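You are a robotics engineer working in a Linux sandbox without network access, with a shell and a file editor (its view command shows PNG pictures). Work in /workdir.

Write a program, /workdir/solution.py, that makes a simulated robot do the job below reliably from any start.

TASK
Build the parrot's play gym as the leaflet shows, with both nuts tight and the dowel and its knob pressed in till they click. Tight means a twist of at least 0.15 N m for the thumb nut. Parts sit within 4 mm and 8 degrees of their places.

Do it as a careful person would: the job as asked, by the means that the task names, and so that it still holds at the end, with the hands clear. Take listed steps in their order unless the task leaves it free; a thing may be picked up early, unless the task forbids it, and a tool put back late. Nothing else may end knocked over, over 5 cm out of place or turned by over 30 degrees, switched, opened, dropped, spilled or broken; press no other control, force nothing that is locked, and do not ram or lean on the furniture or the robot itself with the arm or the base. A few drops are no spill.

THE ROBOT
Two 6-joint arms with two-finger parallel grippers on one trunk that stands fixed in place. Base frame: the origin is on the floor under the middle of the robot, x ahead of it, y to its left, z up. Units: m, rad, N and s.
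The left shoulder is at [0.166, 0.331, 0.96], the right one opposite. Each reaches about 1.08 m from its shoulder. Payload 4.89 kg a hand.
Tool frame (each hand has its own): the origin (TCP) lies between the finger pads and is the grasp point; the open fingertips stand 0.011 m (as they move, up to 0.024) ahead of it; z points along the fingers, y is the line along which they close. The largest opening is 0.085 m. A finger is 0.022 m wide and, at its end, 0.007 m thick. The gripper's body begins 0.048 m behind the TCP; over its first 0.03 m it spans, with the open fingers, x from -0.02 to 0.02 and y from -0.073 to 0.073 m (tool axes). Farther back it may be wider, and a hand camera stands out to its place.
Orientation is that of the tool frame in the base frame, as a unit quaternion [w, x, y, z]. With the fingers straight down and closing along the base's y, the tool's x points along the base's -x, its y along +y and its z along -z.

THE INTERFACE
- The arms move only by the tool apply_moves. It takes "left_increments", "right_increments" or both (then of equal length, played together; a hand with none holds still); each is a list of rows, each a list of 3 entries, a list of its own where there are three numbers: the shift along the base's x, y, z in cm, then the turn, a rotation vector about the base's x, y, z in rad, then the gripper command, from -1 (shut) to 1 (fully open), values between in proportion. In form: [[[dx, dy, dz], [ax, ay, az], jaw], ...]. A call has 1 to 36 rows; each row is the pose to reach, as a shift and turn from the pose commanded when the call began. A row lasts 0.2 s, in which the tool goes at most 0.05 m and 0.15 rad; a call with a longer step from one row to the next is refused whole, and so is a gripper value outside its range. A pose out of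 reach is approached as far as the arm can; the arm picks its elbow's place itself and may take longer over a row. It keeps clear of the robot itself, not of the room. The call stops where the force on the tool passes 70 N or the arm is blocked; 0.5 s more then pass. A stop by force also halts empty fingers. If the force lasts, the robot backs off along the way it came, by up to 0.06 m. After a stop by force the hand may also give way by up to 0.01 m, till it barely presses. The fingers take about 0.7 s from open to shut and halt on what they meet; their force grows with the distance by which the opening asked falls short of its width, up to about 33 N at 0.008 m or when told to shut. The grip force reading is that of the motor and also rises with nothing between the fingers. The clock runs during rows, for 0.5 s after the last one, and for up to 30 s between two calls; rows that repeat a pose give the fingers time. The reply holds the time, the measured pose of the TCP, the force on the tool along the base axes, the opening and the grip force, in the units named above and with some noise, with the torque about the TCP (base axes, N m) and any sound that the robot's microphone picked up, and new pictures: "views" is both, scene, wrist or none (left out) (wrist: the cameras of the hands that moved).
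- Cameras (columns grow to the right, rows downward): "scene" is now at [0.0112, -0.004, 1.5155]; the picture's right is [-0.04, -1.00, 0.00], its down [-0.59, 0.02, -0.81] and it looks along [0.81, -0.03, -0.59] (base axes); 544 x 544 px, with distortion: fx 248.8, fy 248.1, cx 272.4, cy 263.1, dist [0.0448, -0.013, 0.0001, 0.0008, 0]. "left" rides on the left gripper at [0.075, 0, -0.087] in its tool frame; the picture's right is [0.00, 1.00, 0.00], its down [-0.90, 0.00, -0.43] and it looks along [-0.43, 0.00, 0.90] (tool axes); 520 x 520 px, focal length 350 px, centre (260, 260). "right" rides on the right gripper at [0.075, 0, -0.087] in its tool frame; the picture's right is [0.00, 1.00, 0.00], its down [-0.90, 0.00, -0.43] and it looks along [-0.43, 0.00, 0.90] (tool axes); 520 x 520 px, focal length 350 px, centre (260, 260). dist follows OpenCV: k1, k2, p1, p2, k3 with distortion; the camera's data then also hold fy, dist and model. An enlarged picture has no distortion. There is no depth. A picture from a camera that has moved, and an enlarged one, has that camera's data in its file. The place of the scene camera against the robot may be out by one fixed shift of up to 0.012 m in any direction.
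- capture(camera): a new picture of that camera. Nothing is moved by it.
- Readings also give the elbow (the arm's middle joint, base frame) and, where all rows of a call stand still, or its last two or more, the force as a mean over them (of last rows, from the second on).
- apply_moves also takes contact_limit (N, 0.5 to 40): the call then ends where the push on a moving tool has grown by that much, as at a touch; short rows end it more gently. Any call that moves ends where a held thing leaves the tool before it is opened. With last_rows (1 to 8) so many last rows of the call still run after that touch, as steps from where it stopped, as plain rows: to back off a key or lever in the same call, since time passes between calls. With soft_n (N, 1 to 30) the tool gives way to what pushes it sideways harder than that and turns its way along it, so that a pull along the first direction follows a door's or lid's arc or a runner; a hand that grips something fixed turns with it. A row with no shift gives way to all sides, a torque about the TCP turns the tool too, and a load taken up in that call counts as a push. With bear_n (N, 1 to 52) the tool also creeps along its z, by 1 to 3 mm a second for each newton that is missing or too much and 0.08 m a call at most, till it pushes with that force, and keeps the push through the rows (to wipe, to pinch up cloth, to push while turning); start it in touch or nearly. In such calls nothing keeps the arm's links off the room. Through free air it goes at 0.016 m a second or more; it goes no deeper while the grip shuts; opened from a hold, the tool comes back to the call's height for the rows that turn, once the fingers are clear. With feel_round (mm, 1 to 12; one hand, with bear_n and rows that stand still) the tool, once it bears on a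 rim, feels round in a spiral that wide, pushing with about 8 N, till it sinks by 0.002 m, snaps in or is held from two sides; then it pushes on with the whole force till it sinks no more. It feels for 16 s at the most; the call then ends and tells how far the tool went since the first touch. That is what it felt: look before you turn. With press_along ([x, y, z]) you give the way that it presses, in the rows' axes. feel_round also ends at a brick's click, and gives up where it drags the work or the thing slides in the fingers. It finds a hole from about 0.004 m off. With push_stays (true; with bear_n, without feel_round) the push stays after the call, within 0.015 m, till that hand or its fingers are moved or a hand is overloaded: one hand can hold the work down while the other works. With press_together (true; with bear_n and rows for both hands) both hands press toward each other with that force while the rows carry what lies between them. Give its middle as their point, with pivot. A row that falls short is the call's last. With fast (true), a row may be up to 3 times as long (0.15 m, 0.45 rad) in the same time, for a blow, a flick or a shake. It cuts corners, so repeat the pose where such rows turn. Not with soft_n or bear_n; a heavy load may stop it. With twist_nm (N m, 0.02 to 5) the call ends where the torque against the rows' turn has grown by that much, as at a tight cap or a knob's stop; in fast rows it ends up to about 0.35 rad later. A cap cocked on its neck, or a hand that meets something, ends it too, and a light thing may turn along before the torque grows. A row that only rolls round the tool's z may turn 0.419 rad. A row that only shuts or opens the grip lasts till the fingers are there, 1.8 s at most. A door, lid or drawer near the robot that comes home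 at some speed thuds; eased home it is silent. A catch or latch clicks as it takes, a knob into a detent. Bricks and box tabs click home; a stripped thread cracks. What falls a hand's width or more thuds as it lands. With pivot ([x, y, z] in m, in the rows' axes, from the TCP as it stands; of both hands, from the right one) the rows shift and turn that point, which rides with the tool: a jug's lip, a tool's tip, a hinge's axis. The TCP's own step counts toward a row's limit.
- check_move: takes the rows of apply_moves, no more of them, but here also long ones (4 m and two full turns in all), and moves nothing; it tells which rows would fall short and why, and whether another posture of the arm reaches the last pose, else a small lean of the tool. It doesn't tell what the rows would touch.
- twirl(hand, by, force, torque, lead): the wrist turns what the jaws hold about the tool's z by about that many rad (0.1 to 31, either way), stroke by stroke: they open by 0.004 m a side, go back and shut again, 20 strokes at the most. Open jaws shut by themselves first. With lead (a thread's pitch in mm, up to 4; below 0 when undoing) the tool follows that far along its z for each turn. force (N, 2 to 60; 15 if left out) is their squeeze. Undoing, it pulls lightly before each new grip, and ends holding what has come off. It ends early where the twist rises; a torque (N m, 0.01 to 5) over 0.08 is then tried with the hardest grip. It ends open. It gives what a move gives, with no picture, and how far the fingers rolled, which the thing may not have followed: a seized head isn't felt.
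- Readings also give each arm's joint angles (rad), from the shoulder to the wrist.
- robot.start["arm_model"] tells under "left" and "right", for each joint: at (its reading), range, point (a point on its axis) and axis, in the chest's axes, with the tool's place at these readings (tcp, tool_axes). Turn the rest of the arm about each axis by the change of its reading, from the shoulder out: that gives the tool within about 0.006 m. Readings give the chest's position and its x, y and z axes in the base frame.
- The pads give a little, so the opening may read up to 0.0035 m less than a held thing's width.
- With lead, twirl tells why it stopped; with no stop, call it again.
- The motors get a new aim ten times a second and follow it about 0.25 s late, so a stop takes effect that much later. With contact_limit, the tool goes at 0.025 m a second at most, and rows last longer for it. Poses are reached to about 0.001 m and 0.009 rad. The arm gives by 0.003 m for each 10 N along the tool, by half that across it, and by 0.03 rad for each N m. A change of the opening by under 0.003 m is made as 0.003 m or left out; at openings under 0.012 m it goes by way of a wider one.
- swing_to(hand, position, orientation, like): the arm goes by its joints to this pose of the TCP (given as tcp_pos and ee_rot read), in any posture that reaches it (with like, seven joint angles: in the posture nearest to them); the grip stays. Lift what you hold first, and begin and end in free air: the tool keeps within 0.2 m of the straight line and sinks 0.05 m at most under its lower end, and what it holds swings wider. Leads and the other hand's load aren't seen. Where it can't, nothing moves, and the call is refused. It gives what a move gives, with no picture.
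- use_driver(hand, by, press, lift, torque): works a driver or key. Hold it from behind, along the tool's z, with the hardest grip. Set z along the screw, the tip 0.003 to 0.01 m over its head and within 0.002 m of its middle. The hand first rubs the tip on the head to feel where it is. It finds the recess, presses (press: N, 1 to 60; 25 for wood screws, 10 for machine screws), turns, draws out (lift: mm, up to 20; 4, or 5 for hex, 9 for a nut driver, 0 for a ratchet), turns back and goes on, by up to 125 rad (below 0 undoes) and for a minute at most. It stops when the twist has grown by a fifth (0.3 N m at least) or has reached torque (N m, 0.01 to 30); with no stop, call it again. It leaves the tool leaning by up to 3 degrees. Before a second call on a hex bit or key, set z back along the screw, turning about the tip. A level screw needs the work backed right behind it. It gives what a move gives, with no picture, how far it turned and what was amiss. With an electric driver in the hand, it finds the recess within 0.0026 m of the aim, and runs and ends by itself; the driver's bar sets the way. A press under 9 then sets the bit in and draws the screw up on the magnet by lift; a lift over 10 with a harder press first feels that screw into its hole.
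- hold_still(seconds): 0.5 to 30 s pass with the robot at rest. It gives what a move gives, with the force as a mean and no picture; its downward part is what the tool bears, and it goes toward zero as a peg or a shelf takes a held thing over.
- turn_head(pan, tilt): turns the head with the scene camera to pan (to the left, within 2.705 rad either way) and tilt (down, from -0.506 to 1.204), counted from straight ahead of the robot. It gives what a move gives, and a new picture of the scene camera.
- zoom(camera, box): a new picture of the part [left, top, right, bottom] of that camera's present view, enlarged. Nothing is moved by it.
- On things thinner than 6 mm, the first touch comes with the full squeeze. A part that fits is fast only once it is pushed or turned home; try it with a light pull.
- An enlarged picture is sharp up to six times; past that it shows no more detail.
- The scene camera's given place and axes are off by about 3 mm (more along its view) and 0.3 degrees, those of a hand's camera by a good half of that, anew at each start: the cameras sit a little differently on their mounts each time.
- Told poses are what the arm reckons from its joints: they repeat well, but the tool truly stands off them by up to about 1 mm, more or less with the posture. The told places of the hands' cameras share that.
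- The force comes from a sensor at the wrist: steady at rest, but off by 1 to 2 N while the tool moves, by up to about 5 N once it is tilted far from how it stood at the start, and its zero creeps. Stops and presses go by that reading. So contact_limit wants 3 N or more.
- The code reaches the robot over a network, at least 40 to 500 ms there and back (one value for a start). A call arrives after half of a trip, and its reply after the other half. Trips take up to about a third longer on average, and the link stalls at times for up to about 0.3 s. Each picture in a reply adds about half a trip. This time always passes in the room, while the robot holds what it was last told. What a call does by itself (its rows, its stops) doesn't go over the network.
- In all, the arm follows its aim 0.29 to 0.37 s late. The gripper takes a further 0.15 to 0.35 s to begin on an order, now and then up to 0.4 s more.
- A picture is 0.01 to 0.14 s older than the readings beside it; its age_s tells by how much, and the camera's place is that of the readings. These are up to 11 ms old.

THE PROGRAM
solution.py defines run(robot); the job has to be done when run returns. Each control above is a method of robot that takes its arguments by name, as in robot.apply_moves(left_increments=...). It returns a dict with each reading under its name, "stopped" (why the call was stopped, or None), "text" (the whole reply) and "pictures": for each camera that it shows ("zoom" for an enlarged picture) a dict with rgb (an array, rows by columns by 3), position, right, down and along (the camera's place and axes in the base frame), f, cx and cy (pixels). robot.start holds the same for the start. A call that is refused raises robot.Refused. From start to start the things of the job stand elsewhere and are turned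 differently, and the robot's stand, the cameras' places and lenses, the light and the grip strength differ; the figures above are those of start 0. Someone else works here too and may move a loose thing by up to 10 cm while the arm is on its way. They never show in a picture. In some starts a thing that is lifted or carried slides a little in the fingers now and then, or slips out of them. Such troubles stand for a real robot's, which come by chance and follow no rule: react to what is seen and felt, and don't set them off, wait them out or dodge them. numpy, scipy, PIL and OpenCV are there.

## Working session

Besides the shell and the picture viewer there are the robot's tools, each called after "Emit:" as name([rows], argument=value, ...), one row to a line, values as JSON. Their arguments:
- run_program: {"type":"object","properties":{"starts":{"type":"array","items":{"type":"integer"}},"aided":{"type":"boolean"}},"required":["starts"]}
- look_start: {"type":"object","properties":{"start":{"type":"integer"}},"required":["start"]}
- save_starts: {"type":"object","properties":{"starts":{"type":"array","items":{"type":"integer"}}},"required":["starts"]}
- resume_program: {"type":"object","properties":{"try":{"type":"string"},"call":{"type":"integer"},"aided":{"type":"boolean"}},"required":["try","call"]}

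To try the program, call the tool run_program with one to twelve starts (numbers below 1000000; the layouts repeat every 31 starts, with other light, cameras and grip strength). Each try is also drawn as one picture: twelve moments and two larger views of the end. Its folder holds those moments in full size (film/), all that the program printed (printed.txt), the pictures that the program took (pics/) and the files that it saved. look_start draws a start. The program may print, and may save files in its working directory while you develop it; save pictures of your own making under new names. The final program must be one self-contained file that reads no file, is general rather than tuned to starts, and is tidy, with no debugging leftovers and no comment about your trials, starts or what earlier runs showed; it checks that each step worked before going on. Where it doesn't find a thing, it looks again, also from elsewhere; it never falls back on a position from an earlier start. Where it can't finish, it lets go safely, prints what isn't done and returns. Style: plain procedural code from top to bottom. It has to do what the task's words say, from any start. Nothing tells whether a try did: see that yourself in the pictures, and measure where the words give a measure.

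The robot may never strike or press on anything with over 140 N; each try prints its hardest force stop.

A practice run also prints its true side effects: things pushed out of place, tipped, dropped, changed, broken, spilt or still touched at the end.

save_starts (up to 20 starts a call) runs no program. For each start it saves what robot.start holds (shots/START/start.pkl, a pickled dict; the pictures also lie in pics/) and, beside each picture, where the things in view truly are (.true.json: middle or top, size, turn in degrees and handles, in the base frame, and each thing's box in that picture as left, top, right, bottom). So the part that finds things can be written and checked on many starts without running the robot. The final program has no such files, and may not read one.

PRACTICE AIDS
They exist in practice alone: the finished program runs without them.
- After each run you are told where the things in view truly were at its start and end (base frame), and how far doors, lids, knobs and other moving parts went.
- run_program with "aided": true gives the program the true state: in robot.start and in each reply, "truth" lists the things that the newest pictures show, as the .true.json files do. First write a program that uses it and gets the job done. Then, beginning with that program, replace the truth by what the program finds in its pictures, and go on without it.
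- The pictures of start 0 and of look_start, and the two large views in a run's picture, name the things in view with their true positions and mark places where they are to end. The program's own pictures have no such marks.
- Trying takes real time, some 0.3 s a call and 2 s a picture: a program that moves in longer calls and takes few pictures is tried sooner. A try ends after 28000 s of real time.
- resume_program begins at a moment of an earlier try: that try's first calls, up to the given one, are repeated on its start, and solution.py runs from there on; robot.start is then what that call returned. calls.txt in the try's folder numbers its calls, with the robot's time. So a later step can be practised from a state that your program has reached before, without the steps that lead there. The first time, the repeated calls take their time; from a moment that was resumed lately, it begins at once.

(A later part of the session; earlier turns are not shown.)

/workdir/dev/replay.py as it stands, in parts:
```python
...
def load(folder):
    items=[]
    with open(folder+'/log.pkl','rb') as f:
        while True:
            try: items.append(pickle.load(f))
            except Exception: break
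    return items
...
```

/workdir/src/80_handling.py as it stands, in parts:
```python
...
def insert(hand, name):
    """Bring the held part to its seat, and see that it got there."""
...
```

```bash
cd /workdir && cat src/70_planning.py src/75_looking.py src/80_handling.py src/90_job.py
```

```text
# ---------------------------------------------------------------- choosing grips

@functools.lru_cache(maxsize=None)
def grips(kind_name):
    """The ways to hold a kind of part: tool poses in the part's frame, their widths and their costs."""
    shape, found = shapes()[kind_name], []
    offsets = np.array(list(itertools.product((0, -7, 7), [0], (3.5, 5, 7, 11, 17))))
    pad = box(np.arange(-10, 11, 2.5), (1, -1), -np.arange(1, 37, 2.5))
    for point, closing, width, extra in KINDS[kind_name]["pinches"]:
        down = unit(closing * closing[2] - Z)
        for angle in range(-180, 180, 10):
            start = frame(np.cross(closing, down), closing, down, np.array(point) * MM) @ spin(Y, angle)
            touch, bite = [depth_outside(shape, apply(start, (offsets[:, None] + pad * [1, y, 1]).reshape(-1, 3) * MM))
                           .min(1).reshape(len(offsets), -1) < 0 for y in (width / 2 - 0.4, width / 2 + 0.9)]
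            for offset, touched in zip(offsets[~bite.any(1)], touch[~bite.any(1)]):
                if touched.sum() >= 4:
                    spread = np.sqrt(pad[touched][:, [0, 2]].var(0).sum())
                    found.append((start @ pose(offset * MM - Z * reach_of_tips(width * MM)), width * MM,
                                  extra + 4 / (spread + 0.5) + 0.03 * abs(offset[0]) + 1.5 / offset[2]))
    return [np.array(column) for column in zip(*found)]


def pose_costs(hand, at, lift):
    """How awkward tool poses are, from which the tool must also rise by lift; inf where out of reach."""
    stance = posture(hand, at)
    stretch = np.maximum(stance["stretch"], posture(hand, shifted(at, Z * lift))["stretch"])
    tilt = np.degrees(np.arccos(np.clip(-at[..., 2, 2], -1, 1)))
    cost = ((tilt / 50) ** 2 + np.maximum(0, stretch - 0.775) / 0.04 + 0.15 * np.abs(stance["roll"])
            + 0.8 * np.maximum(0, at[..., 2, 0]))
    return np.where((stretch < MAX_STRETCH - 0.002) & (tilt < 76), cost, np.inf)


def site(name, T, lift, skew=0):
    """A pose at which the part is to be taken or left, with a first cost of each grip and turn there.

    With a skew (degrees) the fingers come down that far askew, and turn the part as they close."""
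    thing = THINGS[name]
    held, widths, _ = grips(thing["kind"])
    gripped = turned(T, Z * np.radians(skew), apply(T, thing["shape"]["middle"]))
    at = (gripped @ KINDS[thing["kind"]]["turns"])[None] @ held[:, None]
    gap = FINGER_GAP + 0.6 * MM * abs(skew)
    lowest = (at[..., 2, 3] + reach_of_tips(widths)[:, None] * at[..., 2, 2] - 0.011 * np.abs(at[..., 2, 0])
              - ((widths[:, None] + gap) / 2 + 0.007) * np.abs(at[..., 2, 1]))
    floor = apply(T, thing["shape"]["cloud"])[:, 2].min()
    if thing["kind"] in ("perch", "rung"):
        floor = level_under(at[..., :3, 3] + 0.02 * at[..., :3, 2])
    over_floor = (lowest - floor) / MM
    usable = (over_floor > 1.5) & (at[..., 2, 2] < -0.2)
    costs = {hand: np.full(usable.shape, np.inf) for hand in HANDS}
    for hand in HANDS:
        costs[hand][usable] = (pose_costs(hand, at[usable], lift) + 0.5 * np.maximum(0, 2.5 - over_floor[usable])
                               + abs(skew) / 15)
    return dict(name=name, T=T, gripped=gripped, gap=gap, lift=lift, at=at, costs=costs, hovers={})


def way_out(hand, name, T, at, opening, spare=AMPLE_ROOM):
    """A clear way for the open hand from the part at T: the pose where it ends and its clearance."""
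    others, part = solids([name]), [(THINGS[name]["shape"], T, 0.0)]
    best = (None, 0.0)
    for way in (-at[:3, 2], unit(Z - at[:3, 2]), Z):
        least = spare
        for distance in np.arange(0.012, 0.2, 0.012):
            U = shifted(at, way * distance)
            least = hand_room(hand, U, opening, others, least) if in_reach(hand, U) else 0.0
            if least <= best[1] or min(room(shape, U, part, 2 * MM) for shape in hand_shapes(in_mm(opening))) < 2 * MM:
                break
            if distance > 0.03 and all(hand_room(hand, U, o, part + others, 0.01) >= 0.01 for o in (0.0, opening)):
                best = U, least
                break
        if best[1] >= spare:
            break
    return best


def access(hand, place, at, width):
    """For the tool pose at which a part is held at a site: where the empty hand hovers, and the least clearance."""
    name, opening = place["name"], width + place["gap"]
    others, part = solids([name]), [(THINGS[name]["shape"], place["T"], 0.0)]
    if min(room(hand_shapes(in_mm(o))[1], at, part, 2 * MM) for o in (width, opening)) < 2 * MM:
        return None, 0.0
    spare = hand_room(hand, at, opening, others, AMPLE_ROOM)
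    for height in np.linspace(0, place["lift"], int(place["lift"] / 0.015) + 2):
        if spare > LEAST_ROOM:
            spare = hand_room(hand, shifted(at, Z * height), width, others, spare)
    return way_out(hand, name, place["T"], at, opening, spare) if spare > LEAST_ROOM else (None, 0.0)


def check_site(place, hand, grip, turn):
    """Add to a first cost what the lack of room makes of it."""
    hover, spare = access(hand, place, place["at"][grip, turn], grips(THINGS[place["name"]]["kind"])[1][grip])
    place["hovers"][hand, grip, turn] = hover
    place["costs"][hand][grip, turn] += (AMPLE_ROOM - spare) / (3 * MM) if spare > LEAST_ROOM else np.inf


def totals(source, target):
    own = grips(THINGS[source["name"]]["kind"])[2]
    return np.array([own + source["costs"][hand].min(1) + target["costs"][hand].min(1) for hand in HANDS])


def choose_grip(source, target, patience=1500):
    """The best hand and grip to bring the part from one site to the other, or None."""
    _, widths, own = grips(THINGS[source["name"]]["kind"])
    total, best = totals(source, target), None
    for count in range(patience):
        side, grip = np.unravel_index(total.argmin(), total.shape)
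        if total[side, grip] >= (best["cost"] - 0.01 * count if best else np.inf):
            break
        hand = HANDS[side]
        keys = [(hand, grip, place["costs"][hand][grip].argmin()) for place in (source, target)]
        unchecked = [(place, key) for place, key in zip((source, target), keys) if key not in place["hovers"]]
        if unchecked:
            check_site(unchecked[-1][0], *unchecked[-1][1])
            total[side, grip] = own[grip] + source["costs"][hand][grip].min() + target["costs"][hand][grip].min()
        else:
            best = dict(hand=hand, cost=total[side, grip], width=widths[grip], source=source, target=target,
                        hover=source["hovers"][keys[0]], take=source["at"][keys[0][1:]],
                        leave=target["at"][keys[1][1:]])
    return best


def free_spots(name, count):
    """Roomy places on the table or on the bare base, where both hands can get at a part."""
    shape = THINGS[name]["shape"]
    spots = box(np.arange(0.6, 0.95, 0.025), np.arange(-0.25, 0.26, 0.025), [0])
    spots[:, 2] = level_under(spots)
    spare = np.array([min(0.06, cv2.pointPolygonTest(JOB["table outline"], tuple(spot[:2]), True) - 0.03) for spot in spots])
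    for other_name, known in THINGS.items():
        if known["T"] is not None and other_name != name:
            outline_xy = cv2.convexHull(apply(known["T"], known["shape"]["cloud"])[:, :2].astype(np.float32))
            apart = np.array([-cv2.pointPolygonTest(outline_xy, tuple(spot[:2]), True) for spot in spots])
            spare = np.minimum(spare, np.abs(apart) if other_name == "base" else apart)
            if other_name == "base":
                holes = apply(known["T"], known["shape"]["points"][known["shape"]["owner"] < 0])
                if shape["size"] < 0.05:
                    spare = np.minimum(spare, np.linalg.norm(spots[:, None, :2] - holes[:, :2], axis=2).min(1) + 0.005)
                spare[[any(np.linalg.norm(apply(inverse(known["T"]), spot)[:2] / MM - hole) < 25 for hole in CUP_HOLES)
                       for spot in spots]] = 0
    far = np.hypot(spots[:, 0] - 0.06, np.abs(spots[:, 1]) + 0.42)
    worth, chosen = np.where(spare > 0.022, np.minimum(spare, 0.045) - 0.12 * far, -np.inf), []
    while len(chosen) < count and worth.max() > -np.inf:
        chosen.append(spots[worth.argmax()])
        worth[np.linalg.norm(spots - chosen[-1], axis=1) < 0.06] = -np.inf
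    return chosen


def rest_sites(name):
    """Sites at which the part can be laid down for a while."""
    thing = THINGS[name]
    if name == "perch":
        for y in (-0.02, 0.01, -0.06):
            T = THINGS["base"]["T"] @ pose((-0.07, y, BASE_TOP * MM)) @ spin(Z, 90)
            if room(thing["shape"], T, solids([name, "base"]), 0.005) >= 0.005:
                yield site(name, T, LIFT_OFF)
    ways = resting(thing)[thing["kind"] in ("post", "side", "dowel"):]
    for spot, (rest, period) in itertools.product(free_spots(name, 5), ways):
        for yaw in np.arange(0, period or 1, 30):
            T = pose(spot) @ spin(Z, yaw) @ rest
            feet = apply(T, thing["shape"]["cloud"])
            steady = (level_under(feet) == spot[2]).all() and all(on_table(p, 0.03) for p in feet[::1 + len(feet) // 40])
            if steady and room(thing["shape"], shifted(T, Z * 0.008), solids([name]), 0.007) >= 0.007:
                yield site(name, T, LIFT_OFF)


def seat_pose(name, height=0.0):
    """Where the part belongs, raised by a height, going by how the base and its mates truly stand."""
    thing, base = THINGS[name], THINGS["base"]["T"]
    T = base @ shifted(thing["seat"], Z * height)
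    if not thing["mates"]:
        return T
    mates = [THINGS[mate] for mate in thing["mates"]]
    anchors = [(thing["seat"][0, 3], mate["seat"][1, 3], thing["seat"][2, 3] + height) for mate in mates]
    found = np.array([apply(mate["T"] @ inverse(mate["seat"]), anchor) for mate, anchor in zip(mates, anchors)])
    yaw = np.degrees(np.arctan2(*(found[0] - found[-1])[1::-1])) - 90 if len(mates) > 1 else heading(T)
    return pose([*found.mean(0)[:2], T[2, 3]]) @ spin(Z, yaw)


def plan_detour(name, source, seat, best=None):
    """A plan that lays the part down where a better grip can be had, if that beats the best so far."""
    bounds = [(totals(source, rest).min() + totals(rest, seat).min(), rest) for rest in rest_sites(name)]
    for bound, rest in sorted(bounds, key=lambda pair: pair[0])[:25]:
        if bound >= (best["cost"] - (not best["final"]) if best else np.inf):
            break
        first = choose_grip(source, rest, 500)
        second = first and choose_grip(rest, seat, 500)
        if second and (best is None or first["cost"] + second["cost"] < best["cost"]):
            best = dict(first, final=False, cost=first["cost"] + second["cost"])
    return best


def plan_move(name, straight=True):
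    """How to bring the part to its seat, or else to a place from where that can be done; None if there's no way."""
    thing = THINGS[name]
    lift = thing["entry"] + HOVER if thing["on"] else LIFT_OFF
    source, seat = site(name, thing["T"], lift), site(name, seat_pose(name), thing["entry"] + HOVER)
    best = choose_grip(source, seat) if straight else None
    best = best and dict(best, final=True)
    if best is None or best["cost"] > AWKWARD:
        best = plan_detour(name, source, seat, best)
    for skew in (15, -15, 30, -30, 45, -45) if best is None and not thing["on"] else ():
        askew = site(name, thing["T"], lift, skew)
        if room(thing["shape"], shifted(askew["gripped"], Z * 3 * MM), solids([name]), 2 * MM) >= 2 * MM:
            best = plan_detour(name, askew, seat, best)
    return best


# ---------------------------------------------------------------- looking again

def shown(view, name):
    """The share of a thing that the view has in sight."""
    return colour_share(view, THINGS[name], THINGS[name]["T"], solids([name]))[0]


def sight(view, name):
    """Measure a thing anew about where it is believed to stand; False if it isn't there."""
    thing = THINGS[name]
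    moves = MOVES[:2] if len(KINDS[thing["kind"]]["turns"]) == ROUND and lean(thing["T"]) % 179 < 5 else FLAT_MOVES
    starts = search(thing["shape"], [thing["T"]], view, moves, (0.006, 0.006, 0.003), MM, solids([name]))
    T, score = max((likeness(name, T, view, moves) for T in [thing["T"]] + starts), key=lambda found: found[1])
    if score > FOUND and thing["on"] == "rack":
        settle("rack", shifted(THINGS["rack"]["T"], apply(T, (0, 0, 0)) - thing["T"][:3, 3]))
    if score > FOUND:
        thing["T"] = T
    return score > FOUND


def vantage(hand, target, distance):
    """Tool poses from which the hand's camera has the target in sight, steepest view first."""
    others, found = solids(), []
    for yaw, pitch in itertools.product(range(-180, 180, 30), (-45, -25, 0, 20)):
        T = viewpoint(hand, target, distance, yaw, pitch)
        cost = pose_costs(hand, T, 0.0)
        if cost < np.inf and in_sight(lens(hand, T), target[None] + 0.01 * Z, others)[0]:
            found.append((cost + abs(pitch + 25) / 25, T))
    return (T for _, T in sorted(found, key=lambda pair: pair[0])
            if hand_room(hand, T, FULL_OPENING, others, 0.025) >= 0.025)


def look_at(target, distance):
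    """A hand's picture of a place, or None if neither hand can get one."""
    for hand in sorted(HANDS, key=lambda hand: (hand == "left") != (target[1] > 0)):
        for T in itertools.islice(vantage(hand, target, distance), 3) if held_by(hand) is None else ():
            park(other(hand))
            if route(hand, T):
                travel(hand, T)
                return look(hand)
    return None


def hidden_places(name):
    """Places on the table to search from above: first the last known one, then what the head can't see."""
    low, high = JOB["table outline"].min(0) + 0.05, JOB["table outline"].max(0) - 0.05
    spots = box(np.arange(low[0], min(high[0], 1.16), 0.02), np.arange(low[1], high[1], 0.02), [0])
    spots[:, 2] = level_under(spots) + 0.012
    others = solids([name])
    spots = spots[[all(near_depth(shape, T, spot[None], MM) > 0 for shape, T, _ in others) for spot in spots]]
    worth = np.where(in_sight(lens("scene"), spots, others), 0.03, 1.0)
    if THINGS[name]["last"] is not None:
        worth *= 1 + 20 * np.exp(-np.linalg.norm(spots[:, :2] - THINGS[name]["last"][:2, 3], axis=1) / 0.08)
    near = np.linalg.norm(spots[:, None, :2] - spots[:, :2], axis=2) < 0.11
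    for _ in range(14):
        best = (near @ worth).argmax()
        yield spots[best]
        worth[near[best]] *= 0.01


def locate(name, places=14):
    """Search for a part with the head's camera, then from above with the hands'; False if it isn't found."""
    thing = THINGS[name]
    thing.update(last=thing["last"] if thing["T"] is None else thing["T"], T=None, on=None, done=False)
    for hand in HANDS:
        park(hand)
    T, score = max((find_in(view, name) for view in table_tiles()), key=lambda found: found[1])
    for spot in itertools.islice(hidden_places(name), places):
        if score > 1.4 * FOUND:
            break
        view = look_at(spot if score < 0.5 * FOUND else apply(T, thing["shape"]["middle"]), 0.3)
        T, score = find_in(view, name) if view else (T, 0.0)
        if score > FOUND:
            break
    if score > FOUND:
        thing["T"] = T
    return score > FOUND


def locate_board(name):
    """Find the base or the rack again, with all that stands on it."""
    for hand in HANDS:
        park(hand)
    board, riders = THINGS[name], [thing for thing in THINGS.values() if thing["on"] == name]
    places = [inverse(board["T"]) @ thing["T"] for thing in riders]
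    before = board["T"]
    for thing in riders + [board]:
        thing["T"] = None
    try:
        board["shape"] = loaded_rack() if name == "rack" else board["shape"]
        find_board(name, find_table())
    finally:
        board.update(shape=shapes()[name], T=before if board["T"] is None else board["T"])
        for thing, place in zip(riders, places):
            thing["T"] = board["T"] @ place


def fit_in_hand(view, name):
    """See how the part sits between the pads."""
    thing = THINGS[name]
    start, closing = view["tool"] @ thing["in_hand"], view["tool"][:3, 1]
    up = unit(Z - closing * closing[2])
    moves = np.kron(np.eye(2), [np.cross(closing, up), up, closing])[[0, 1, 5, 2, 3, 4]]
    shape, others = thing["shape"], solids()
    steady = refine(shape, start, [view], moves, others, (1.5 * MM, 0.2 * MM, 0.005, 0.7 * MM, 0.003, 0.003))
    guesses = [turned(start, closing * angle, view["tool"][:3, 3]) for angle in np.radians(np.arange(-30, 31, 3))]
    slipped = max((refine(shape, T, [view], moves, others, (4 * MM, 4 * MM, 0.1, 0.7 * MM, 0.02, 0.02))
                   for T in [start] + search(shape, guesses, view, moves[:2], (0.015, 0.015), MM, others)),
                  key=lambda fit: fit[1] * fit[2])
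    T, share, _ = slipped if slipped[1] > steady[1] + 0.08 else steady
    thing.update(T=T, in_hand=inverse(view["tool"]) @ T)
    return share


def fit_base(view, held=()):
    """Measure the base anew if enough of it is in the view; False if it isn't where it was."""
    base, others = THINGS["base"], solids(["base"]) + list(held)
    T, share, count = refine(base["shape"], base["T"], [view], FLAT_MOVES, others, (3 * MM, 3 * MM, 0.01),
                             (4, 2.5, 1.5, 0.8, 0.5))
    if count >= 60 and share > 0.4:
        settle("base", T)
    return count < 60 or share > 0.4


def fit_mate(view, name, held=()):
    """Measure how a built-in part leans."""
    thing = THINGS[name]
    lever = thing["T"][:3, 3] - apply(thing["T"], thing["shape"]["middle"])
    moves = np.array([[*np.cross(lever, axis), *axis] for axis in (X, Y)] + list(MOVES[:2]))
    T, share, count = refine(thing["shape"], thing["T"], [view], moves, solids([name]) + list(held),
                             (0.01, 0.01, 0.4 * MM, 0.4 * MM), (3, 2, 1.2, 0.7, 0.5))
    if count >= 20 and share > 0.35:
        thing["T"] = T


# ---------------------------------------------------------------- taking and placing

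def feel_along(hand, poses, limit):
    """Run through poses until the tool meets something; True if it did."""
    return play(hand, poses, contact_limit=limit) is not None


def take(name, plan):
    """Pick the part up; False if it has to be planned for anew."""
    hand, thing, source = plan["hand"], THINGS[name], plan["source"]
    JOB["jaw"][hand] = min(plan["width"] + source["gap"], JOB["jaw"][hand])
    travel(hand, plan["hover"])
    view = look(hand)
    if not sight(view, name):
        return find_again(view, name)
    change = thing["T"] @ inverse(source["T"])
    at, hover = change @ plan["take"], change @ plan["hover"]
    if gap_between(at, plan["take"]) > 0.04:
        if not in_reach(hand, at) or access(hand, dict(source, T=thing["T"]), at, plan["width"])[0] is None:
            return False
    JOB["jaw"][hand] = plan["width"] + source["gap"]
    glide(hand, line(tool(hand), hover) + [hover] * 2)
    if not feel_along(hand, line(hover, at, 0.005) + [at], 7):
        set_jaw(hand, 0.0)
    width = float(reading(hand, "opening"))
    if JOB["jaw"][hand] > 0 or not -0.004 < width - plan["width"] < source["gap"] - FINGER_GAP + 0.002:
        set_jaw(hand, plan["width"] + source["gap"])
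        go_straight(hand, hover)
        raise Mishap(f"the fingers did not get hold of the {name}")
    gripped = change @ (source["gripped"] if width < plan["width"] + 0.002 else source["T"])
    relabel = inverse(source["gripped"]) @ plan["take"] @ inverse(plan["leave"]) @ plan["target"]["T"]
    thing.update(hand=hand, on=None, width=width, in_hand=inverse(tool(hand)) @ gripped @ relabel)
    if feel_along(hand, line(at, shifted(at, Z * source["lift"]), 0.004), 18):
        raise Mishap(f"the {name} does not come up")
    return True


def find_again(view, name):
    """After a part was not where it had been: search for it, and return False to have it planned for anew."""
    thing = THINGS[name]
    if thing["on"] == "rack":
        locate_board("rack")
        if sight(look("scene", apply(thing["T"], thing["shape"]["cloud"]), 0.03), name):
            return False
    T, score = find_in(view, name)
    if score > 1.4 * FOUND:
        thing.update(T=T, on=None)
    elif not locate(name):
        raise Mishap(f"the {name} is nowhere to be seen")
    return False


def line_up(hand, name, goal, height, built_in):
    """Hold the part at a height over its goal, going by a picture of both."""
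    thing = THINGS[name]
    for _ in range(4):
        view = look(hand)
        fit_in_hand(view, name)
        held = [(thing["shape"], thing["T"], MM)]
        if built_in and not fit_base(view, held):
            raise Mishap("the base is not where it was")
        for mate in thing["mates"] if built_in else ():
            fit_mate(view, mate, held)
        correction = goal(height) @ inverse(thing["T"])
        T = correction @ tool(hand)
        if not in_reach(hand, shifted(T, -0.003 * T[:3, 2])):
            raise Mishap(f"the {name} has shifted too far in the fingers")
        off = np.linalg.norm(apply(correction @ thing["T"], thing["shape"]["cloud"])
                             - apply(thing["T"], thing["shape"]["cloud"]), axis=1).max()
        JOB["aim"][hand] = tool(hand)
        thing["in_hand"] = inverse(tool(hand)) @ thing["T"]
        if off < 2 * MM:
            return
        go_straight(hand, T, 0.01)


def lower(hand, name, goal, top, entry, limit):
    """Lower the part towards its goal until it meets something; returns how far it stays short."""
    thing, heights, height = THINGS[name], [top, top], top
    while height > -1.5 * MM:
        height -= 1.3 * MM if height < 6 * MM or -5 * MM < height - entry < 3 * MM else 3.5 * MM
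        heights.append(height)
    feel_along(hand, [goal(height) @ inverse(thing["in_hand"]) for height in heights], limit)
    return thing["T"][2, 3] - goal(0.0)[2, 3]


def let_go(hand, name):
    """Open the fingers and draw the hand away from the part."""
    thing = THINGS[name]
    thing.update(hand=None, last=thing["T"])
    opening = thing["width"] + FINGER_GAP
    set_jaw(hand, opening)
    away = way_out(hand, name, thing["T"], tool(hand), opening)[0]
    go_straight(hand, shifted(tool(hand), -0.05 * tool(hand)[:3, 2]) if away is None else away, 0.012)


def lay_down(hand, name, T):
    """Put the part down at a resting pose."""
    thing = THINGS[name]

    def goal(height):
        return shifted(T, Z * height)

    travel(hand, goal(LIFT_OFF) @ inverse(thing["in_hand"]))
    line_up(hand, name, goal, LIFT_OFF, False)
    lower(hand, name, goal, LIFT_OFF, 0.0, 3.5)
    let_go(hand, name)
    thing["T"] = T


def insert(hand, name):
    """Bring the held part to its seat, and see that it got there."""
    thing = THINGS[name]
    goal, top = functools.partial(seat_pose, name), thing["entry"] + HOVER
    travel(hand, goal(top) @ inverse(thing["in_hand"]))
    line_up(hand, name, goal, top, True)
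    short = lower(hand, name, goal, top, thing["entry"], 5)
    print(name, "short", short)
    let_go(hand, name)
    thing.update(T=seat_pose(name), on="base", done=True)


# ---------------------------------------------------------------- the job

def build_in(name):
    thing = THINGS[name]
    for _ in range(8):
        if thing["T"] is None and not locate(name):
            raise Mishap(f"the {name} is nowhere to be seen")
        plan = plan_move(name)
        if plan is None:
            raise Mishap(f"there is no grip that brings the {name} to its place")
        if take(name, plan):
            if plan["final"]:
                insert(plan["hand"], name)
                return
            lay_down(plan["hand"], name, plan["target"]["T"])
    raise Mishap(f"the {name} could not be built in")


def run(robot):
    set_up(robot)
    survey()
    for name, *_ in leaflet_steps():
        build_in(name)
```

```bash
cd /workdir && cat dev/build.py dev/rec.py dev/trace.py dev/t_steps.py dev/replay.py dev/cfg.json dev/mont.py dev/ev_survey.py dev/truth.py; ls runs runs/011_start0
```

```text
"""build.py [dev file ...] : writes solution.py from src/, with dev files appended."""
import glob, sys
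text = "".join(open(f).read() for f in sorted(glob.glob('/workdir/src/*.py'))).rstrip() + "\n"
for f in sys.argv[1:]:
    text += "\n\n" + open(f).read()
open('/workdir/solution.py', 'w').write(text)
compile(text, 'solution.py', 'exec')
print(text.count("\n"), "lines")
import pickle as _pk, time as _tm, traceback as _tb, os as _os
np.set_printoptions(precision=4, suppress=True, linewidth=170)
class _Rec:
    """Records every call so that a try can be replayed offline."""
    def __init__(self, robot):
        self._r = robot; self.start = robot.start; self.Refused = robot.Refused; self.n = 0
        self._f = None if type(robot).__name__ == "Replay" else open("log.pkl", "wb")
        self._put(("start", {}, robot.start))
    def _put(self, item):
        if self._f:
            a, k, r = item
            if isinstance(r, dict) and r.get("pictures"):
                r = dict(r, pictures={c: dict(p, rgb=cv2.imencode(".png", p["rgb"])[1].tobytes()) for c, p in r["pictures"].items()})
            _pk.dump((a, k, r), self._f); self._f.flush()
    def __getattr__(self, action):
        def f(**k):
            try:
                r = getattr(self._r, action)(**k)
            except self.Refused as e:
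                self._put((action, k, "REFUSED " + str(e))); raise
            self.n += 1
            self._put((action, k, r)); return r
        return f
def _p(T):
    return "None" if T is None else "(%.1f %.1f %.1f y%.1f l%.1f)" % (*(T[:3, 3] * 1000), heading(T), lean(T))
import json as _js
_CFG = _js.load(open("/workdir/dev/cfg.json")) if "_CFG" not in globals() else _CFG
_LOG = None
def _say(*a):
    global _LOG
    line = "[%d %.0fs] " % (JOB["robot"].n + JOB.get("n0", 0), JOB["reading"]["time_s"]) + " ".join(str(x) for x in a)
    if type(JOB["robot"]._r).__name__ == "Replay":
        print(line); return
    if _LOG is None: _LOG = open("trace.txt", "w")
    _LOG.write(line + "\n"); _LOG.flush()
def _d(A, B):
    """B against A: shift mm, turn deg"""
    return "d(%.1f %.1f %.1f | %.1f %.1f %.1f)" % (*((B[:3, 3] - A[:3, 3]) * 1000), *np.degrees(turn_between(A, B)))
def _desc(hand, T):
    f = T[:3, 2]
    return "t%.0f a%.0f %s s%.3f" % (np.degrees(np.arccos(min(1, -f[2]))), np.degrees(np.arctan2(f[1], f[0])), 'over' if T[2, 0] > 0.05 else 'undr', posture(hand, T)['stretch'])
def _wrap(name, after, before=None):
    if name not in globals(): return
    f = globals()[name]
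    def g(*a, **k):
        s = before(*a, **k) if before else None
        try:
            r = f(*a, **k)
        except Mishap as e:
            if not getattr(e, "told", False):
                e.told = True; _say("MISHAP in", name, e)
            raise
        if after: after(r, s, *a, **k)
        return r
    globals()[name] = g
def _save(tag):
    if type(JOB["robot"]._r).__name__ == "Replay": return
    _os.makedirs("ck", exist_ok=True)
    _pk.dump((THINGS, {k: v for k, v in JOB.items() if k not in ("robot", "reading")}, JOB["robot"].n), open("ck/%d.pkl" % (JOB["robot"].n + JOB.get("n0", 0)), "wb"))
    _say("== checkpoint", tag)
def _plan(p, s, name, *a, **k):
    _say("plan", name, None if p is None else "%s c%.1f %s -> %s %s grip %s (%.0fs)" % (p["hand"], p["cost"], _desc(p["hand"], p["take"]), _desc(p["hand"], p["leave"]), "" if p["final"] else "STAGE" + _p(p["target"]["T"]), ((inverse(p["target"]["T"]) @ p["leave"])[:3, 3] * 1000).round(), _tm.process_time() - s))
_wrap("plan_move", _plan, lambda *a, **k: _tm.process_time())
_wrap("sight", lambda r, s, view, name: _say(" sight", name, r, _d(s, THINGS[name]["T"])), lambda view, name: THINGS[name]["T"])
_wrap("fit_in_hand", lambda r, s, view, name: _say(" in hand %.2f" % r, _d(s, THINGS[name]["T"])), lambda view, name: view["tool"] @ THINGS[name]["in_hand"])
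_wrap("fit_base", lambda r, s, *a: _say(" base", r, _d(s, THINGS["base"]["T"])), lambda *a: THINGS["base"]["T"])
_wrap("fit_mate", lambda r, s, view, name, *a: _say(" mate", name, _d(s, THINGS[name]["T"]), "lean %.2f" % lean(THINGS[name]["T"])), lambda view, name, *a: THINGS[name]["T"])
def _force(hand): return "F%s T%s o%.1f" % (reading(hand, "wrist_force").round(1), reading(hand, "wrist_torque").round(2), reading(hand, "opening") * 1000)
_wrap("lower", lambda r, s, hand, name, *a: _say(" lower short %.1f" % (r * 1000), "dF", (reading(hand, "wrist_force") - s).round(1), "stopped" if JOB["reading"]["stopped"] else "-"), lambda hand, *a: reading(hand, "wrist_force"))
_wrap("take", lambda r, s, name, plan: _say(" take", r, _force(plan["hand"])))
_wrap("locate", lambda r, s, name, *a: _say(" locate", name, r, _p(THINGS[name]["T"])))
_wrap("locate_board", lambda r, s, name: _say(" locate board", name, _p(THINGS[name]["T"])))
_wrap("build_in", None, lambda name: _save(name))
for _n in ("travel", "glide", "play", "insert", "lay_down", "line_up"): _wrap(_n, None)
_call0 = call
def call(action, **k):
    r = _call0(action, **k)
    extra = {a: b for a, b in r.items() if a not in JOB.setdefault("keys", set(JOB["robot"].start) | {"pictures", "stopped", "text"})}
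    if extra: _say("  extra", extra)
    if r.get("stopped") and "as much as was asked" not in r["stopped"]: _say("  STOP", r["stopped"])
    return r
def _begin(robot):
    """Set up, from a checkpoint if the config names one; True if resumed."""
    robot = _Rec(robot)
    if not _CFG.get("load"):
        _set_up0(robot); return False
    things, job, n = _pk.load(open(_CFG["load"], "rb"))
    THINGS.clear(); THINGS.update(things); JOB.clear(); JOB.update(job)
    for t in THINGS.values():
        if t["kind"] in shapes(): t["shape"] = shapes()[t["kind"]]
    JOB.update(robot=robot, n0=n + job.get("n0", 0), reading=robot.start)
    if "left_tcp_pos" not in robot.start: call("hold_still", seconds=0.5)
    return True
_set_up0 = set_up
def run(robot):
    try:
        if not _begin(robot): survey()
        for name, *_ in leaflet_steps():
            if name == _CFG.get("until"): _save(name); break
            if not THINGS[name]["done"] and name not in _CFG.get("skip", []): build_in(name)
    except Exception:
        print(_tb.format_exc()[-700:])
import pickle, sys, cv2, numpy as np, glob
class Refused(Exception): pass
class End(BaseException): pass
def load(folder):
    items=[]
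    with open(folder+'/log.pkl','rb') as f:
        while True:
            try: items.append(pickle.load(f))
            except Exception: break
    return items
def dec(r):
    if isinstance(r,dict) and r.get('pictures'):
        r=dict(r,pictures={c:dict(p,rgb=cv2.imdecode(np.frombuffer(p['rgb'],np.uint8),1)) for c,p in r['pictures'].items()})
    return r
class Replay:
    offline=True; Refused=Refused
    def __init__(self,folder,first=1):
        self.items=load(folder); self.start=dec(self.items[0][2]); self.i=first
    def __getattr__(self,action):
        def f(**k):
            if self.i>=len(self.items): raise End('log ended')
            a,kk,r=self.items[self.i]
            if a!=action: raise End(f'diverged at {self.i}: {a} vs {action}')
            self.i+=1
            if isinstance(r,str): raise Refused(r)
            return dec(r)
        return f
def source(*dev):
    g={}
    for f in sorted(glob.glob('/workdir/src/*.py'))+list(dev):
        exec(compile(open(f).read(),f,'exec'),g)
    return g
{"until":"left nut"}
import sys, cv2, numpy as np, glob
# mont.py out cols scale [r] files...
out=sys.argv[1]; cols=int(sys.argv[2]); size=int(sys.argv[3]); fs=sys.argv[4:]
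rot=False
if fs[0]=='r': rot=True; fs=fs[1:]
ims=[]
for f in fs:
    im=cv2.imread(f)
    if rot: im=im[::-1,::-1].copy()
    s=size/max(im.shape[:2])
    im=cv2.resize(im,None,fx=s,fy=s,interpolation=cv2.INTER_AREA if s<1 else cv2.INTER_CUBIC)
    c=np.zeros((size,size,3),np.uint8); c[:im.shape[0],:im.shape[1]]=im[:size,:size]
    cv2.putText(c,f.split('/')[-1][:-4],(3,14),0,0.45,(0,0,255),1)
    ims.append(c)
while len(ims)%cols: ims.append(np.zeros_like(ims[0]))
cv2.imwrite(out,np.vstack([np.hstack(ims[i:i+cols]) for i in range(0,len(ims),cols)]))
import sys; sys.path.insert(0,'dev')
from replay import *
from truth import truth
g=source('dev/rec.py','dev/t_survey.py')
NM={'play gym base':'base','perch post':'post','long perch':'perch','ladder side':'side','feed cup':'cup','thumb nut':'nut','blue chew block':'blue block','red chew block':'red block','purple chew block':'purple hexagon','orange chew wheel':'orange wheel','yellow chew wheel':'yellow wheel','parts board':'rack'}
def draw(g,view):
    im=view['rgb'][...,::-1].copy()
    for n,t in g['THINGS'].items():
        if t['T'] is None: continue
        e=g['outline'](t['shape'],t['T'],view,g['solids']([n]))
        for p in e['pixels']: cv2.circle(im,tuple(np.round(p*16).astype(int)),12 if n!='leaflet' else 40,(255,0,255),-1,cv2.LINE_AA,4)
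    return im
if __name__=='__main__':
  for folder in sys.argv[1:]:
    views=[]; scores={}
    look0=g.setdefault('look0',g['look']); fi0=g.setdefault('fi0',g['find_in'])
    def look(*a,**k):
        v=look0(*a,**k); views.append(v); return v
    def fi(view,name,*a,**k):
        r=fi0(view,name,*a,**k); scores.setdefault(name,[]).append(round(float(r[1]),2)); return r
    g['look']=look; g['find_in']=fi
    try: g['run'](Replay(folder))
    except End as e: print(e)
    TH=g['THINGS']; s=int(folder.split('start')[1].strip('/')); out=[]
    for t in truth(s):
        k=NM.get(t['name'],t['name'])
        c=[(np.linalg.norm((g['apply'](u['T'],u['shape']['middle'])-t['centre'])[:2])*1000,n) for n,u in TH.items() if u['T'] is not None and (n==k or u['kind']==k or (k not in TH and k not in g['KINDS'] and u['kind'] in k))]
        if c and min(c)[0]>1.5 or not c: out.append((t["name"],float(round(min(c)[0],1)) if c else None))
    print(folder,'errors',out); print({n:v for n,v in scores.items() if max(v)<0.75 or sorted(v)[-1:]==[0]})
    for c,C in g['JOB']['correction'].items(): print(c,(C[:3,3]*1000).round(1),np.degrees(g['turn_between'](np.eye(4),C)).round(2),end='; ')
    print()
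    ims=[cv2.resize(draw(g,v),(400,400),interpolation=cv2.INTER_AREA) for v in views]
    while len(ims)%4: ims.append(ims[0]*0)
    cv2.imwrite('dev/a.png',np.vstack([np.hstack(ims[i:i+4]) for i in range(0,len(ims),4)]))
import json
def truth(s):
    T=json.load(open(f'/workdir/shots/{s%31}/pics/000_scene.true.json'))['things']
    for c in('left','right'):
        for t in json.load(open(f'/workdir/shots/{s%31}/pics/000_{c}.true.json'))['things']:
            if not any(t['name']==u['name'] and t['centre']==u['centre'] for u in T): T.append(t)
    return T
runs:
002_start1
003_start1
004_start1
005_start0
005_start10
005_start2
005_start3
005_start4
005_start5
005_start6
005_start7
005_start8
005_start9
006_start6
007_start1
008_start0
009_start0
010_start0
011_start0

runs/011_start0:
calls.txt
ck
film
film.png
log.pkl
pics
printed.txt
solution.py
trace.txt
```

```bash
cd /workdir && grep -v extra runs/011_start0/trace.txt; cat runs/011_start0/printed.txt | head -30; ls runs/011_start0/pics; python - <<'E'
import sys; sys.path.insert(0,'dev')
from replay import *
it=load('runs/011_start0')
for i in (33,34,35,36,37,38,39,40,41,42,43):
    a,k,r=it[i]; print(i,a,[ (x,len(y) if isinstance(y,list) else y) for x,y in k.items()])
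print(it[42][2]['text'])
E
```

```text
[28 64s] == checkpoint right post
[28 64s] plan right post left c2.6 t40 a-4 undr s0.541 -> t40 a0 undr s0.781  grip [-16.   0.  69.] (0s)
[30 77s]  sight right post True d(-1.0 -0.3 0.0 | 0.0 0.0 0.0)
[34 86s]  take True F[ 1.1  2.  -0.6] T[-0.26  0.15 -0.18] o22.1
[36 92s]  in hand 0.71 d(-3.4 -1.0 -5.6 | -0.6 7.3 0.1)
[36 92s]  base True d(0.2 0.0 0.0 | 0.0 0.0 -0.1)
[38 93s]  in hand 0.83 d(6.3 0.7 -13.1 | 0.5 -3.2 0.0)
[38 93s]  base True d(5.1 0.0 0.0 | 0.0 0.0 0.6)
[40 96s]  in hand 0.82 d(-2.6 -0.4 2.1 | -0.1 1.4 0.1)
[40 96s]  base True d(-3.6 -0.2 0.0 | 0.0 0.0 0.1)
[42 97s]  in hand 0.89 d(0.6 -0.4 0.0 | -0.0 -0.0 0.0)
[42 97s]  base True d(-0.0 -0.1 0.0 | 0.0 0.0 0.1)
[43 101s]  lower short 7.5 dF [ 1.3  0.  -0.1] stopped
[45 105s] == checkpoint left post
[45 105s] plan left post left c1.3 t20 a-4 undr s0.701 -> t20 a1 undr s0.748  grip [ -2.   0. 145.] (0s)
[47 111s]  sight left post True d(-0.9 0.2 0.0 | 0.0 0.0 0.7)
[51 122s]  take True F[ 0.7  1.4 -0.5] T[-0.23  0.13 -0.05] o22.1
[53 126s]  in hand 0.89 d(0.0 -0.5 -0.0 | 0.0 0.0 0.0)
[53 126s]  base True d(0.2 0.2 0.0 | 0.0 0.0 0.0)
[54 130s]  lower short -1.3 dF [-0.2  0.2  1.5] -
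[56 134s] == checkpoint perch
[56 134s] plan perch left c4.7 t31 a-73 undr s0.497 -> t31 a-77 undr s0.794  grip [-3. 64. 30.] (2s)
[58 140s]  sight perch True d(-0.2 0.9 0.0 | 0.0 0.0 0.1)
[62 149s]  take True F[ 0.1  2.5 -1. ] T[-0.29 -0.02 -0.05] o18.0
[64 153s]  in hand 0.90 d(-0.5 -0.3 -0.1 | 0.1 0.0 0.0)
[64 153s]  base True d(0.7 1.1 0.0 | 0.0 0.0 -0.2)
[64 153s]  mate left post d(0.0 0.0 0.0 | 0.0 0.0 0.0) lean 0.00
[64 153s]  mate right post d(0.0 0.0 0.0 | 0.0 0.0 0.0) lean 0.00
[66 155s]  in hand 0.88 d(-0.6 -0.1 -0.0 | 0.0 0.0 -0.1)
[66 155s]  base True d(-0.3 -0.5 0.0 | 0.0 0.0 0.0)
[66 155s]  mate left post d(0.0 0.0 0.0 | 0.0 0.0 0.0) lean 0.00
[66 155s]  mate right post d(0.0 0.0 0.0 | 0.0 0.0 0.0) lean 0.00
[67 160s]  lower short -0.1 dF [-0.6 -0.2  3.5] -
[69 164s] == checkpoint left nut
right post short 0.00747731521726791
left post short -0.0012548651852644088
perch short -5.612617072270343e-05
000_left.json
000_left.png
000_right.json
000_right.png
000_scene.json
000_scene.png
004_scene.json
004_scene.png
005_zoom.json
005_zoom.png
006_zoom.json
006_zoom.png
007_zoom.json
007_zoom.png
010_right.json
010_right.png
012_right.json
012_right.png
015_right.json
015_right.png
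018_right.json
018_right.png
022_left.json
022_left.png
025_left.json
025_left.png
027_left.json
027_left.png
030_left.json
030_left.png
033_zoom.json
033_zoom.png
034_zoom.json
034_zoom.png
035_zoom.json
035_zoom.png
036_zoom.json
036_zoom.png
039_left.json
039_left.png
047_left.json
047_left.png
049_left.json
049_left.png
051_left.json
051_left.png
054_left.json
054_left.png
061_left.json
061_left.png
069_left.json
069_left.png
075_left.json
075_left.png
083_left.json
083_left.png
085_left.json
085_left.png
33 apply_moves [('left_increments', 1)]
34 apply_moves [('left_increments', 7), ('contact_limit', 18)]
35 apply_moves [('left_increments', 23)]
36 capture [('camera', 'left')]
37 apply_moves [('left_increments', 2)]
38 capture [('camera', 'left')]
39 apply_moves [('left_increments', 3)]
40 capture [('camera', 'left')]
41 apply_moves [('left_increments', 2)]
42 capture [('camera', 'left')]
43 apply_moves [('left_increments', 15), ('contact_limit', 5)]
taken
```

View /workdir/runs/011_start0/film.png

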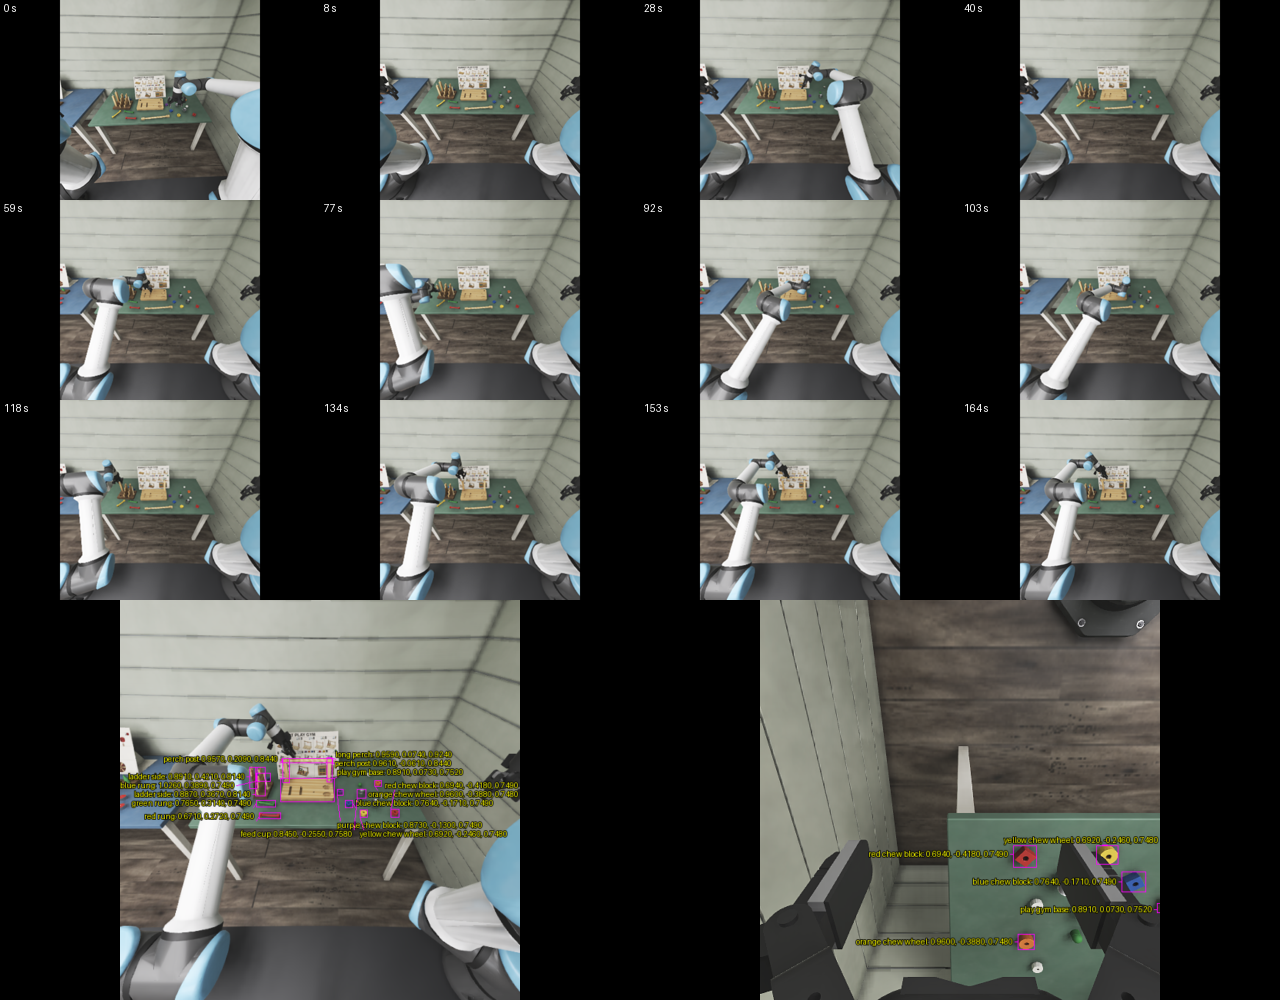

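```bash
cd /workdir && P=runs/011_start0/pics; python dev/mont.py dev/a.png 3 440 r $P/039_left.png $P/047_left.png $P/049_left.png $P/051_left.png $P/054_left.png $P/069_left.png && python - <<'E'
import sys; sys.path.insert(0,'dev')
from replay import *
it=load('runs/011_start0')
for i in (32,33,34,35,37,39,41,43,44):
    a,k,r=it[i]; print(i,a,r['time_s'],r['left_tcp_pos'],r['left_wrist_force'],r['left_wrist_torque'],r['left_opening'],r['left_grip_force'],r['stopped'])
print(it[43][2]['text']); print(it[43][2].keys())
E
```

```text
32 apply_moves 82.0 [0.8438, 0.4796, 0.8305] [0.2, 1.2, 0.7] [-0.19, 0.16, -0.07] 0.0307 0.0 None
33 apply_moves 83.5 [0.8437, 0.4796, 0.8305] [-0.1, 1.4, 0.9] [-0.22, 0.13, -0.11] 0.0221 33.2 None
34 apply_moves 85.8 [0.8439, 0.4795, 0.8541] [1.1, 2.0, -0.6] [-0.26, 0.15, -0.18] 0.0221 32.7 None
35 apply_moves 91.5 [0.9401, -0.0618, 0.8585] [0.6, 1.0, 0.2] [-0.16, 0.18, -0.06] 0.0221 32.7 None
37 apply_moves 93.4 [0.9344, -0.0624, 0.861] [-0.5, 2.8, -4.0] [-0.14, 0.52, 0.07] 0.0221 33.1 None
39 apply_moves 95.5 [0.9393, -0.062, 0.8784] [0.5, 2.3, 0.7] [-0.29, 0.23, -0.18] 0.0221 32.5 None
41 apply_moves 97.3 [0.9373, -0.062, 0.8749] [1.0, 2.0, 1.0] [-0.26, 0.31, -0.15] 0.0221 32.6 None
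43 apply_moves 101.3 [0.9378, -0.0619, 0.8584] [2.3, 2.0, 0.9] [-0.26, 0.15, -0.12] 0.0221 32.6 stopped in row 13 (left hand): the force on the tool changed by as much as was asked; the commanded pose now lies on the row's line, as far along as the tool got
44 apply_moves 102.8 [0.9378, -0.0619, 0.8584] [1.7, 2.2, 0.4] [-0.26, 0.25, -0.16] 0.0307 0.0 None
time_s: 101.3
left_tcp_pos: [0.9378, -0.0619, 0.8584]
left_ee_rot: [0.385, -0.003, 0.923, 0.003]
left_wrist_force: [2.3, 2.0, 0.9]
left_wrist_torque: [-0.26, 0.15, -0.12]
left_opening: 0.0221
left_grip_force: 32.6
left_joint angles: [0.443, 1.246, 0.0, 0.675, 2.66, 1.887, 0.326]
left_elbow: [0.421, 0.2409, 1.0961]
right_tcp_pos: [0.4202, -0.5504, 1.1203]
right_ee_rot: [-0.002, -0.001, 1.0, -0.001]
right_wrist_force: [-0.4, 0.4, 0.1]
right_wrist_torque: [-0.07, -0.05, 0.0]
right_opening: 0.0852
right_grip_force: 0.1
right_joint angles: [-0.703, -0.318, 0.0, 1.892, 1.573, 1.574, -0.705]
right_elbow: [-0.0369, -0.3289, 1.3639]
left joints allow a turn about the tool's z of: [3.316, -2.618]
chest position: [0.0, 0.0002, 0.9599]
chest axes: [[1.0, 0.0, 0.0], [0.0, 1.0, 0.0], [0.0, 0.0, 1.0]]
head pan, tilt: [0.002, 0.719]
stopped in row 13 (left hand): the force on the tool changed by as much as was asked; the commanded pose now lies on the row's line, as far along as the tool got
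dict_keys(['stopped', 'text', 'time_s', 'left_tcp_pos', 'left_ee_rot', 'left_wrist_force', 'left_wrist_torque', 'left_opening', 'left_grip_force', 'left_joint angles', 'left_elbow', 'right_tcp_pos', 'right_ee_rot', 'right_wrist_force', 'right_wrist_torque', 'right_opening', 'right_grip_force', 'right_joint angles', 'right_elbow', "left joints allow a turn about the tool's z of", 'chest position', 'chest axes', 'head pan, tilt', 'stopped in row 13 (left hand)', 'pictures'])
```

View /workdir/dev/a.png

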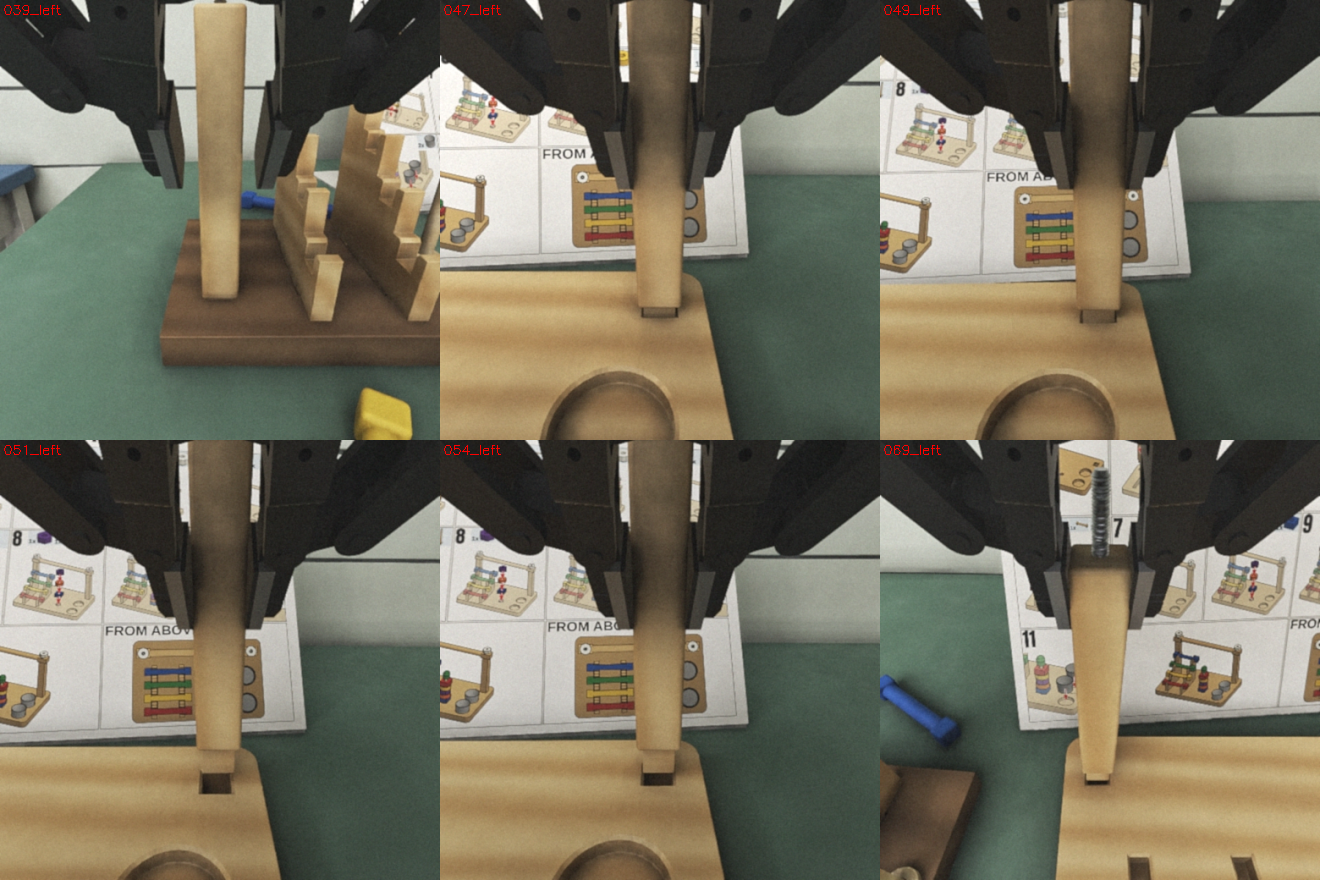

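```bash
cd /workdir && python - <<'E'
import json
T=json.load(open('shots/0/pics/000_scene.true.json'))
print(T.keys())
for t in T['things']:
    if t['name'] in('perch post','long perch','thumb nut','play gym base'): print(t)
E
cat runs/011_start0/pics/051_left.json | head -30; cat runs/011_start0/calls.txt | sed -n 30,46p
```

```text
dict_keys(['time_s', 'things'])
{'name': 'play gym base', 'centre': [0.889, 0.073, 0.752], 'size': [0.32, 0.2, 0.025], 'yaw': -90.0, 'tilt': 0, 'foot_top_z': [0.74, 0.765], 'box': [208, 267, 282, 300]}
{'name': 'perch post', 'centre': [0.86, 0.479, 0.841], 'size': [0.022, 0.022, 0.193], 'yaw': -94.0, 'tilt': 0, 'foot_top_z': [0.745, 0.938], 'box': [140, 255, 157, 290]}
{'name': 'perch post', 'centre': [0.934, 0.474, 0.841], 'size': [0.022, 0.022, 0.193], 'yaw': -94.0, 'tilt': 0, 'foot_top_z': [0.745, 0.938], 'box': [148, 245, 163, 279]}
{'name': 'long perch', 'centre': [0.67, 0.01, 0.749], 'size': [0.304, 0.024, 0.018], 'yaw': -84.0, 'tilt': 0, 'foot_top_z': [0.74, 0.758], 'box': [220, 312, 298, 328]}
{"position": [0.8244, -0.0619, 0.8868], "right": [0.0031, 1.0, -0.0079], "down": [0.3376, 0.0064, 0.9413], "along": [0.9413, -0.0056, -0.3375], "f": 349.5, "cx": 260.0, "cy": 260.0, "age_s": 0.02}30 76.9 s capture
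31 78.9 s apply_moves
32 82.0 s apply_moves
33 83.5 s apply_moves
34 85.8 s apply_moves
35 91.5 s apply_moves
36 91.8 s capture
37 93.4 s apply_moves
38 93.6 s capture
39 95.5 s apply_moves
40 95.7 s capture
41 97.3 s apply_moves
42 97.6 s capture
43 101.3 s apply_moves
44 102.8 s apply_moves
45 104.7 s apply_moves
46 111.3 s apply_moves
```

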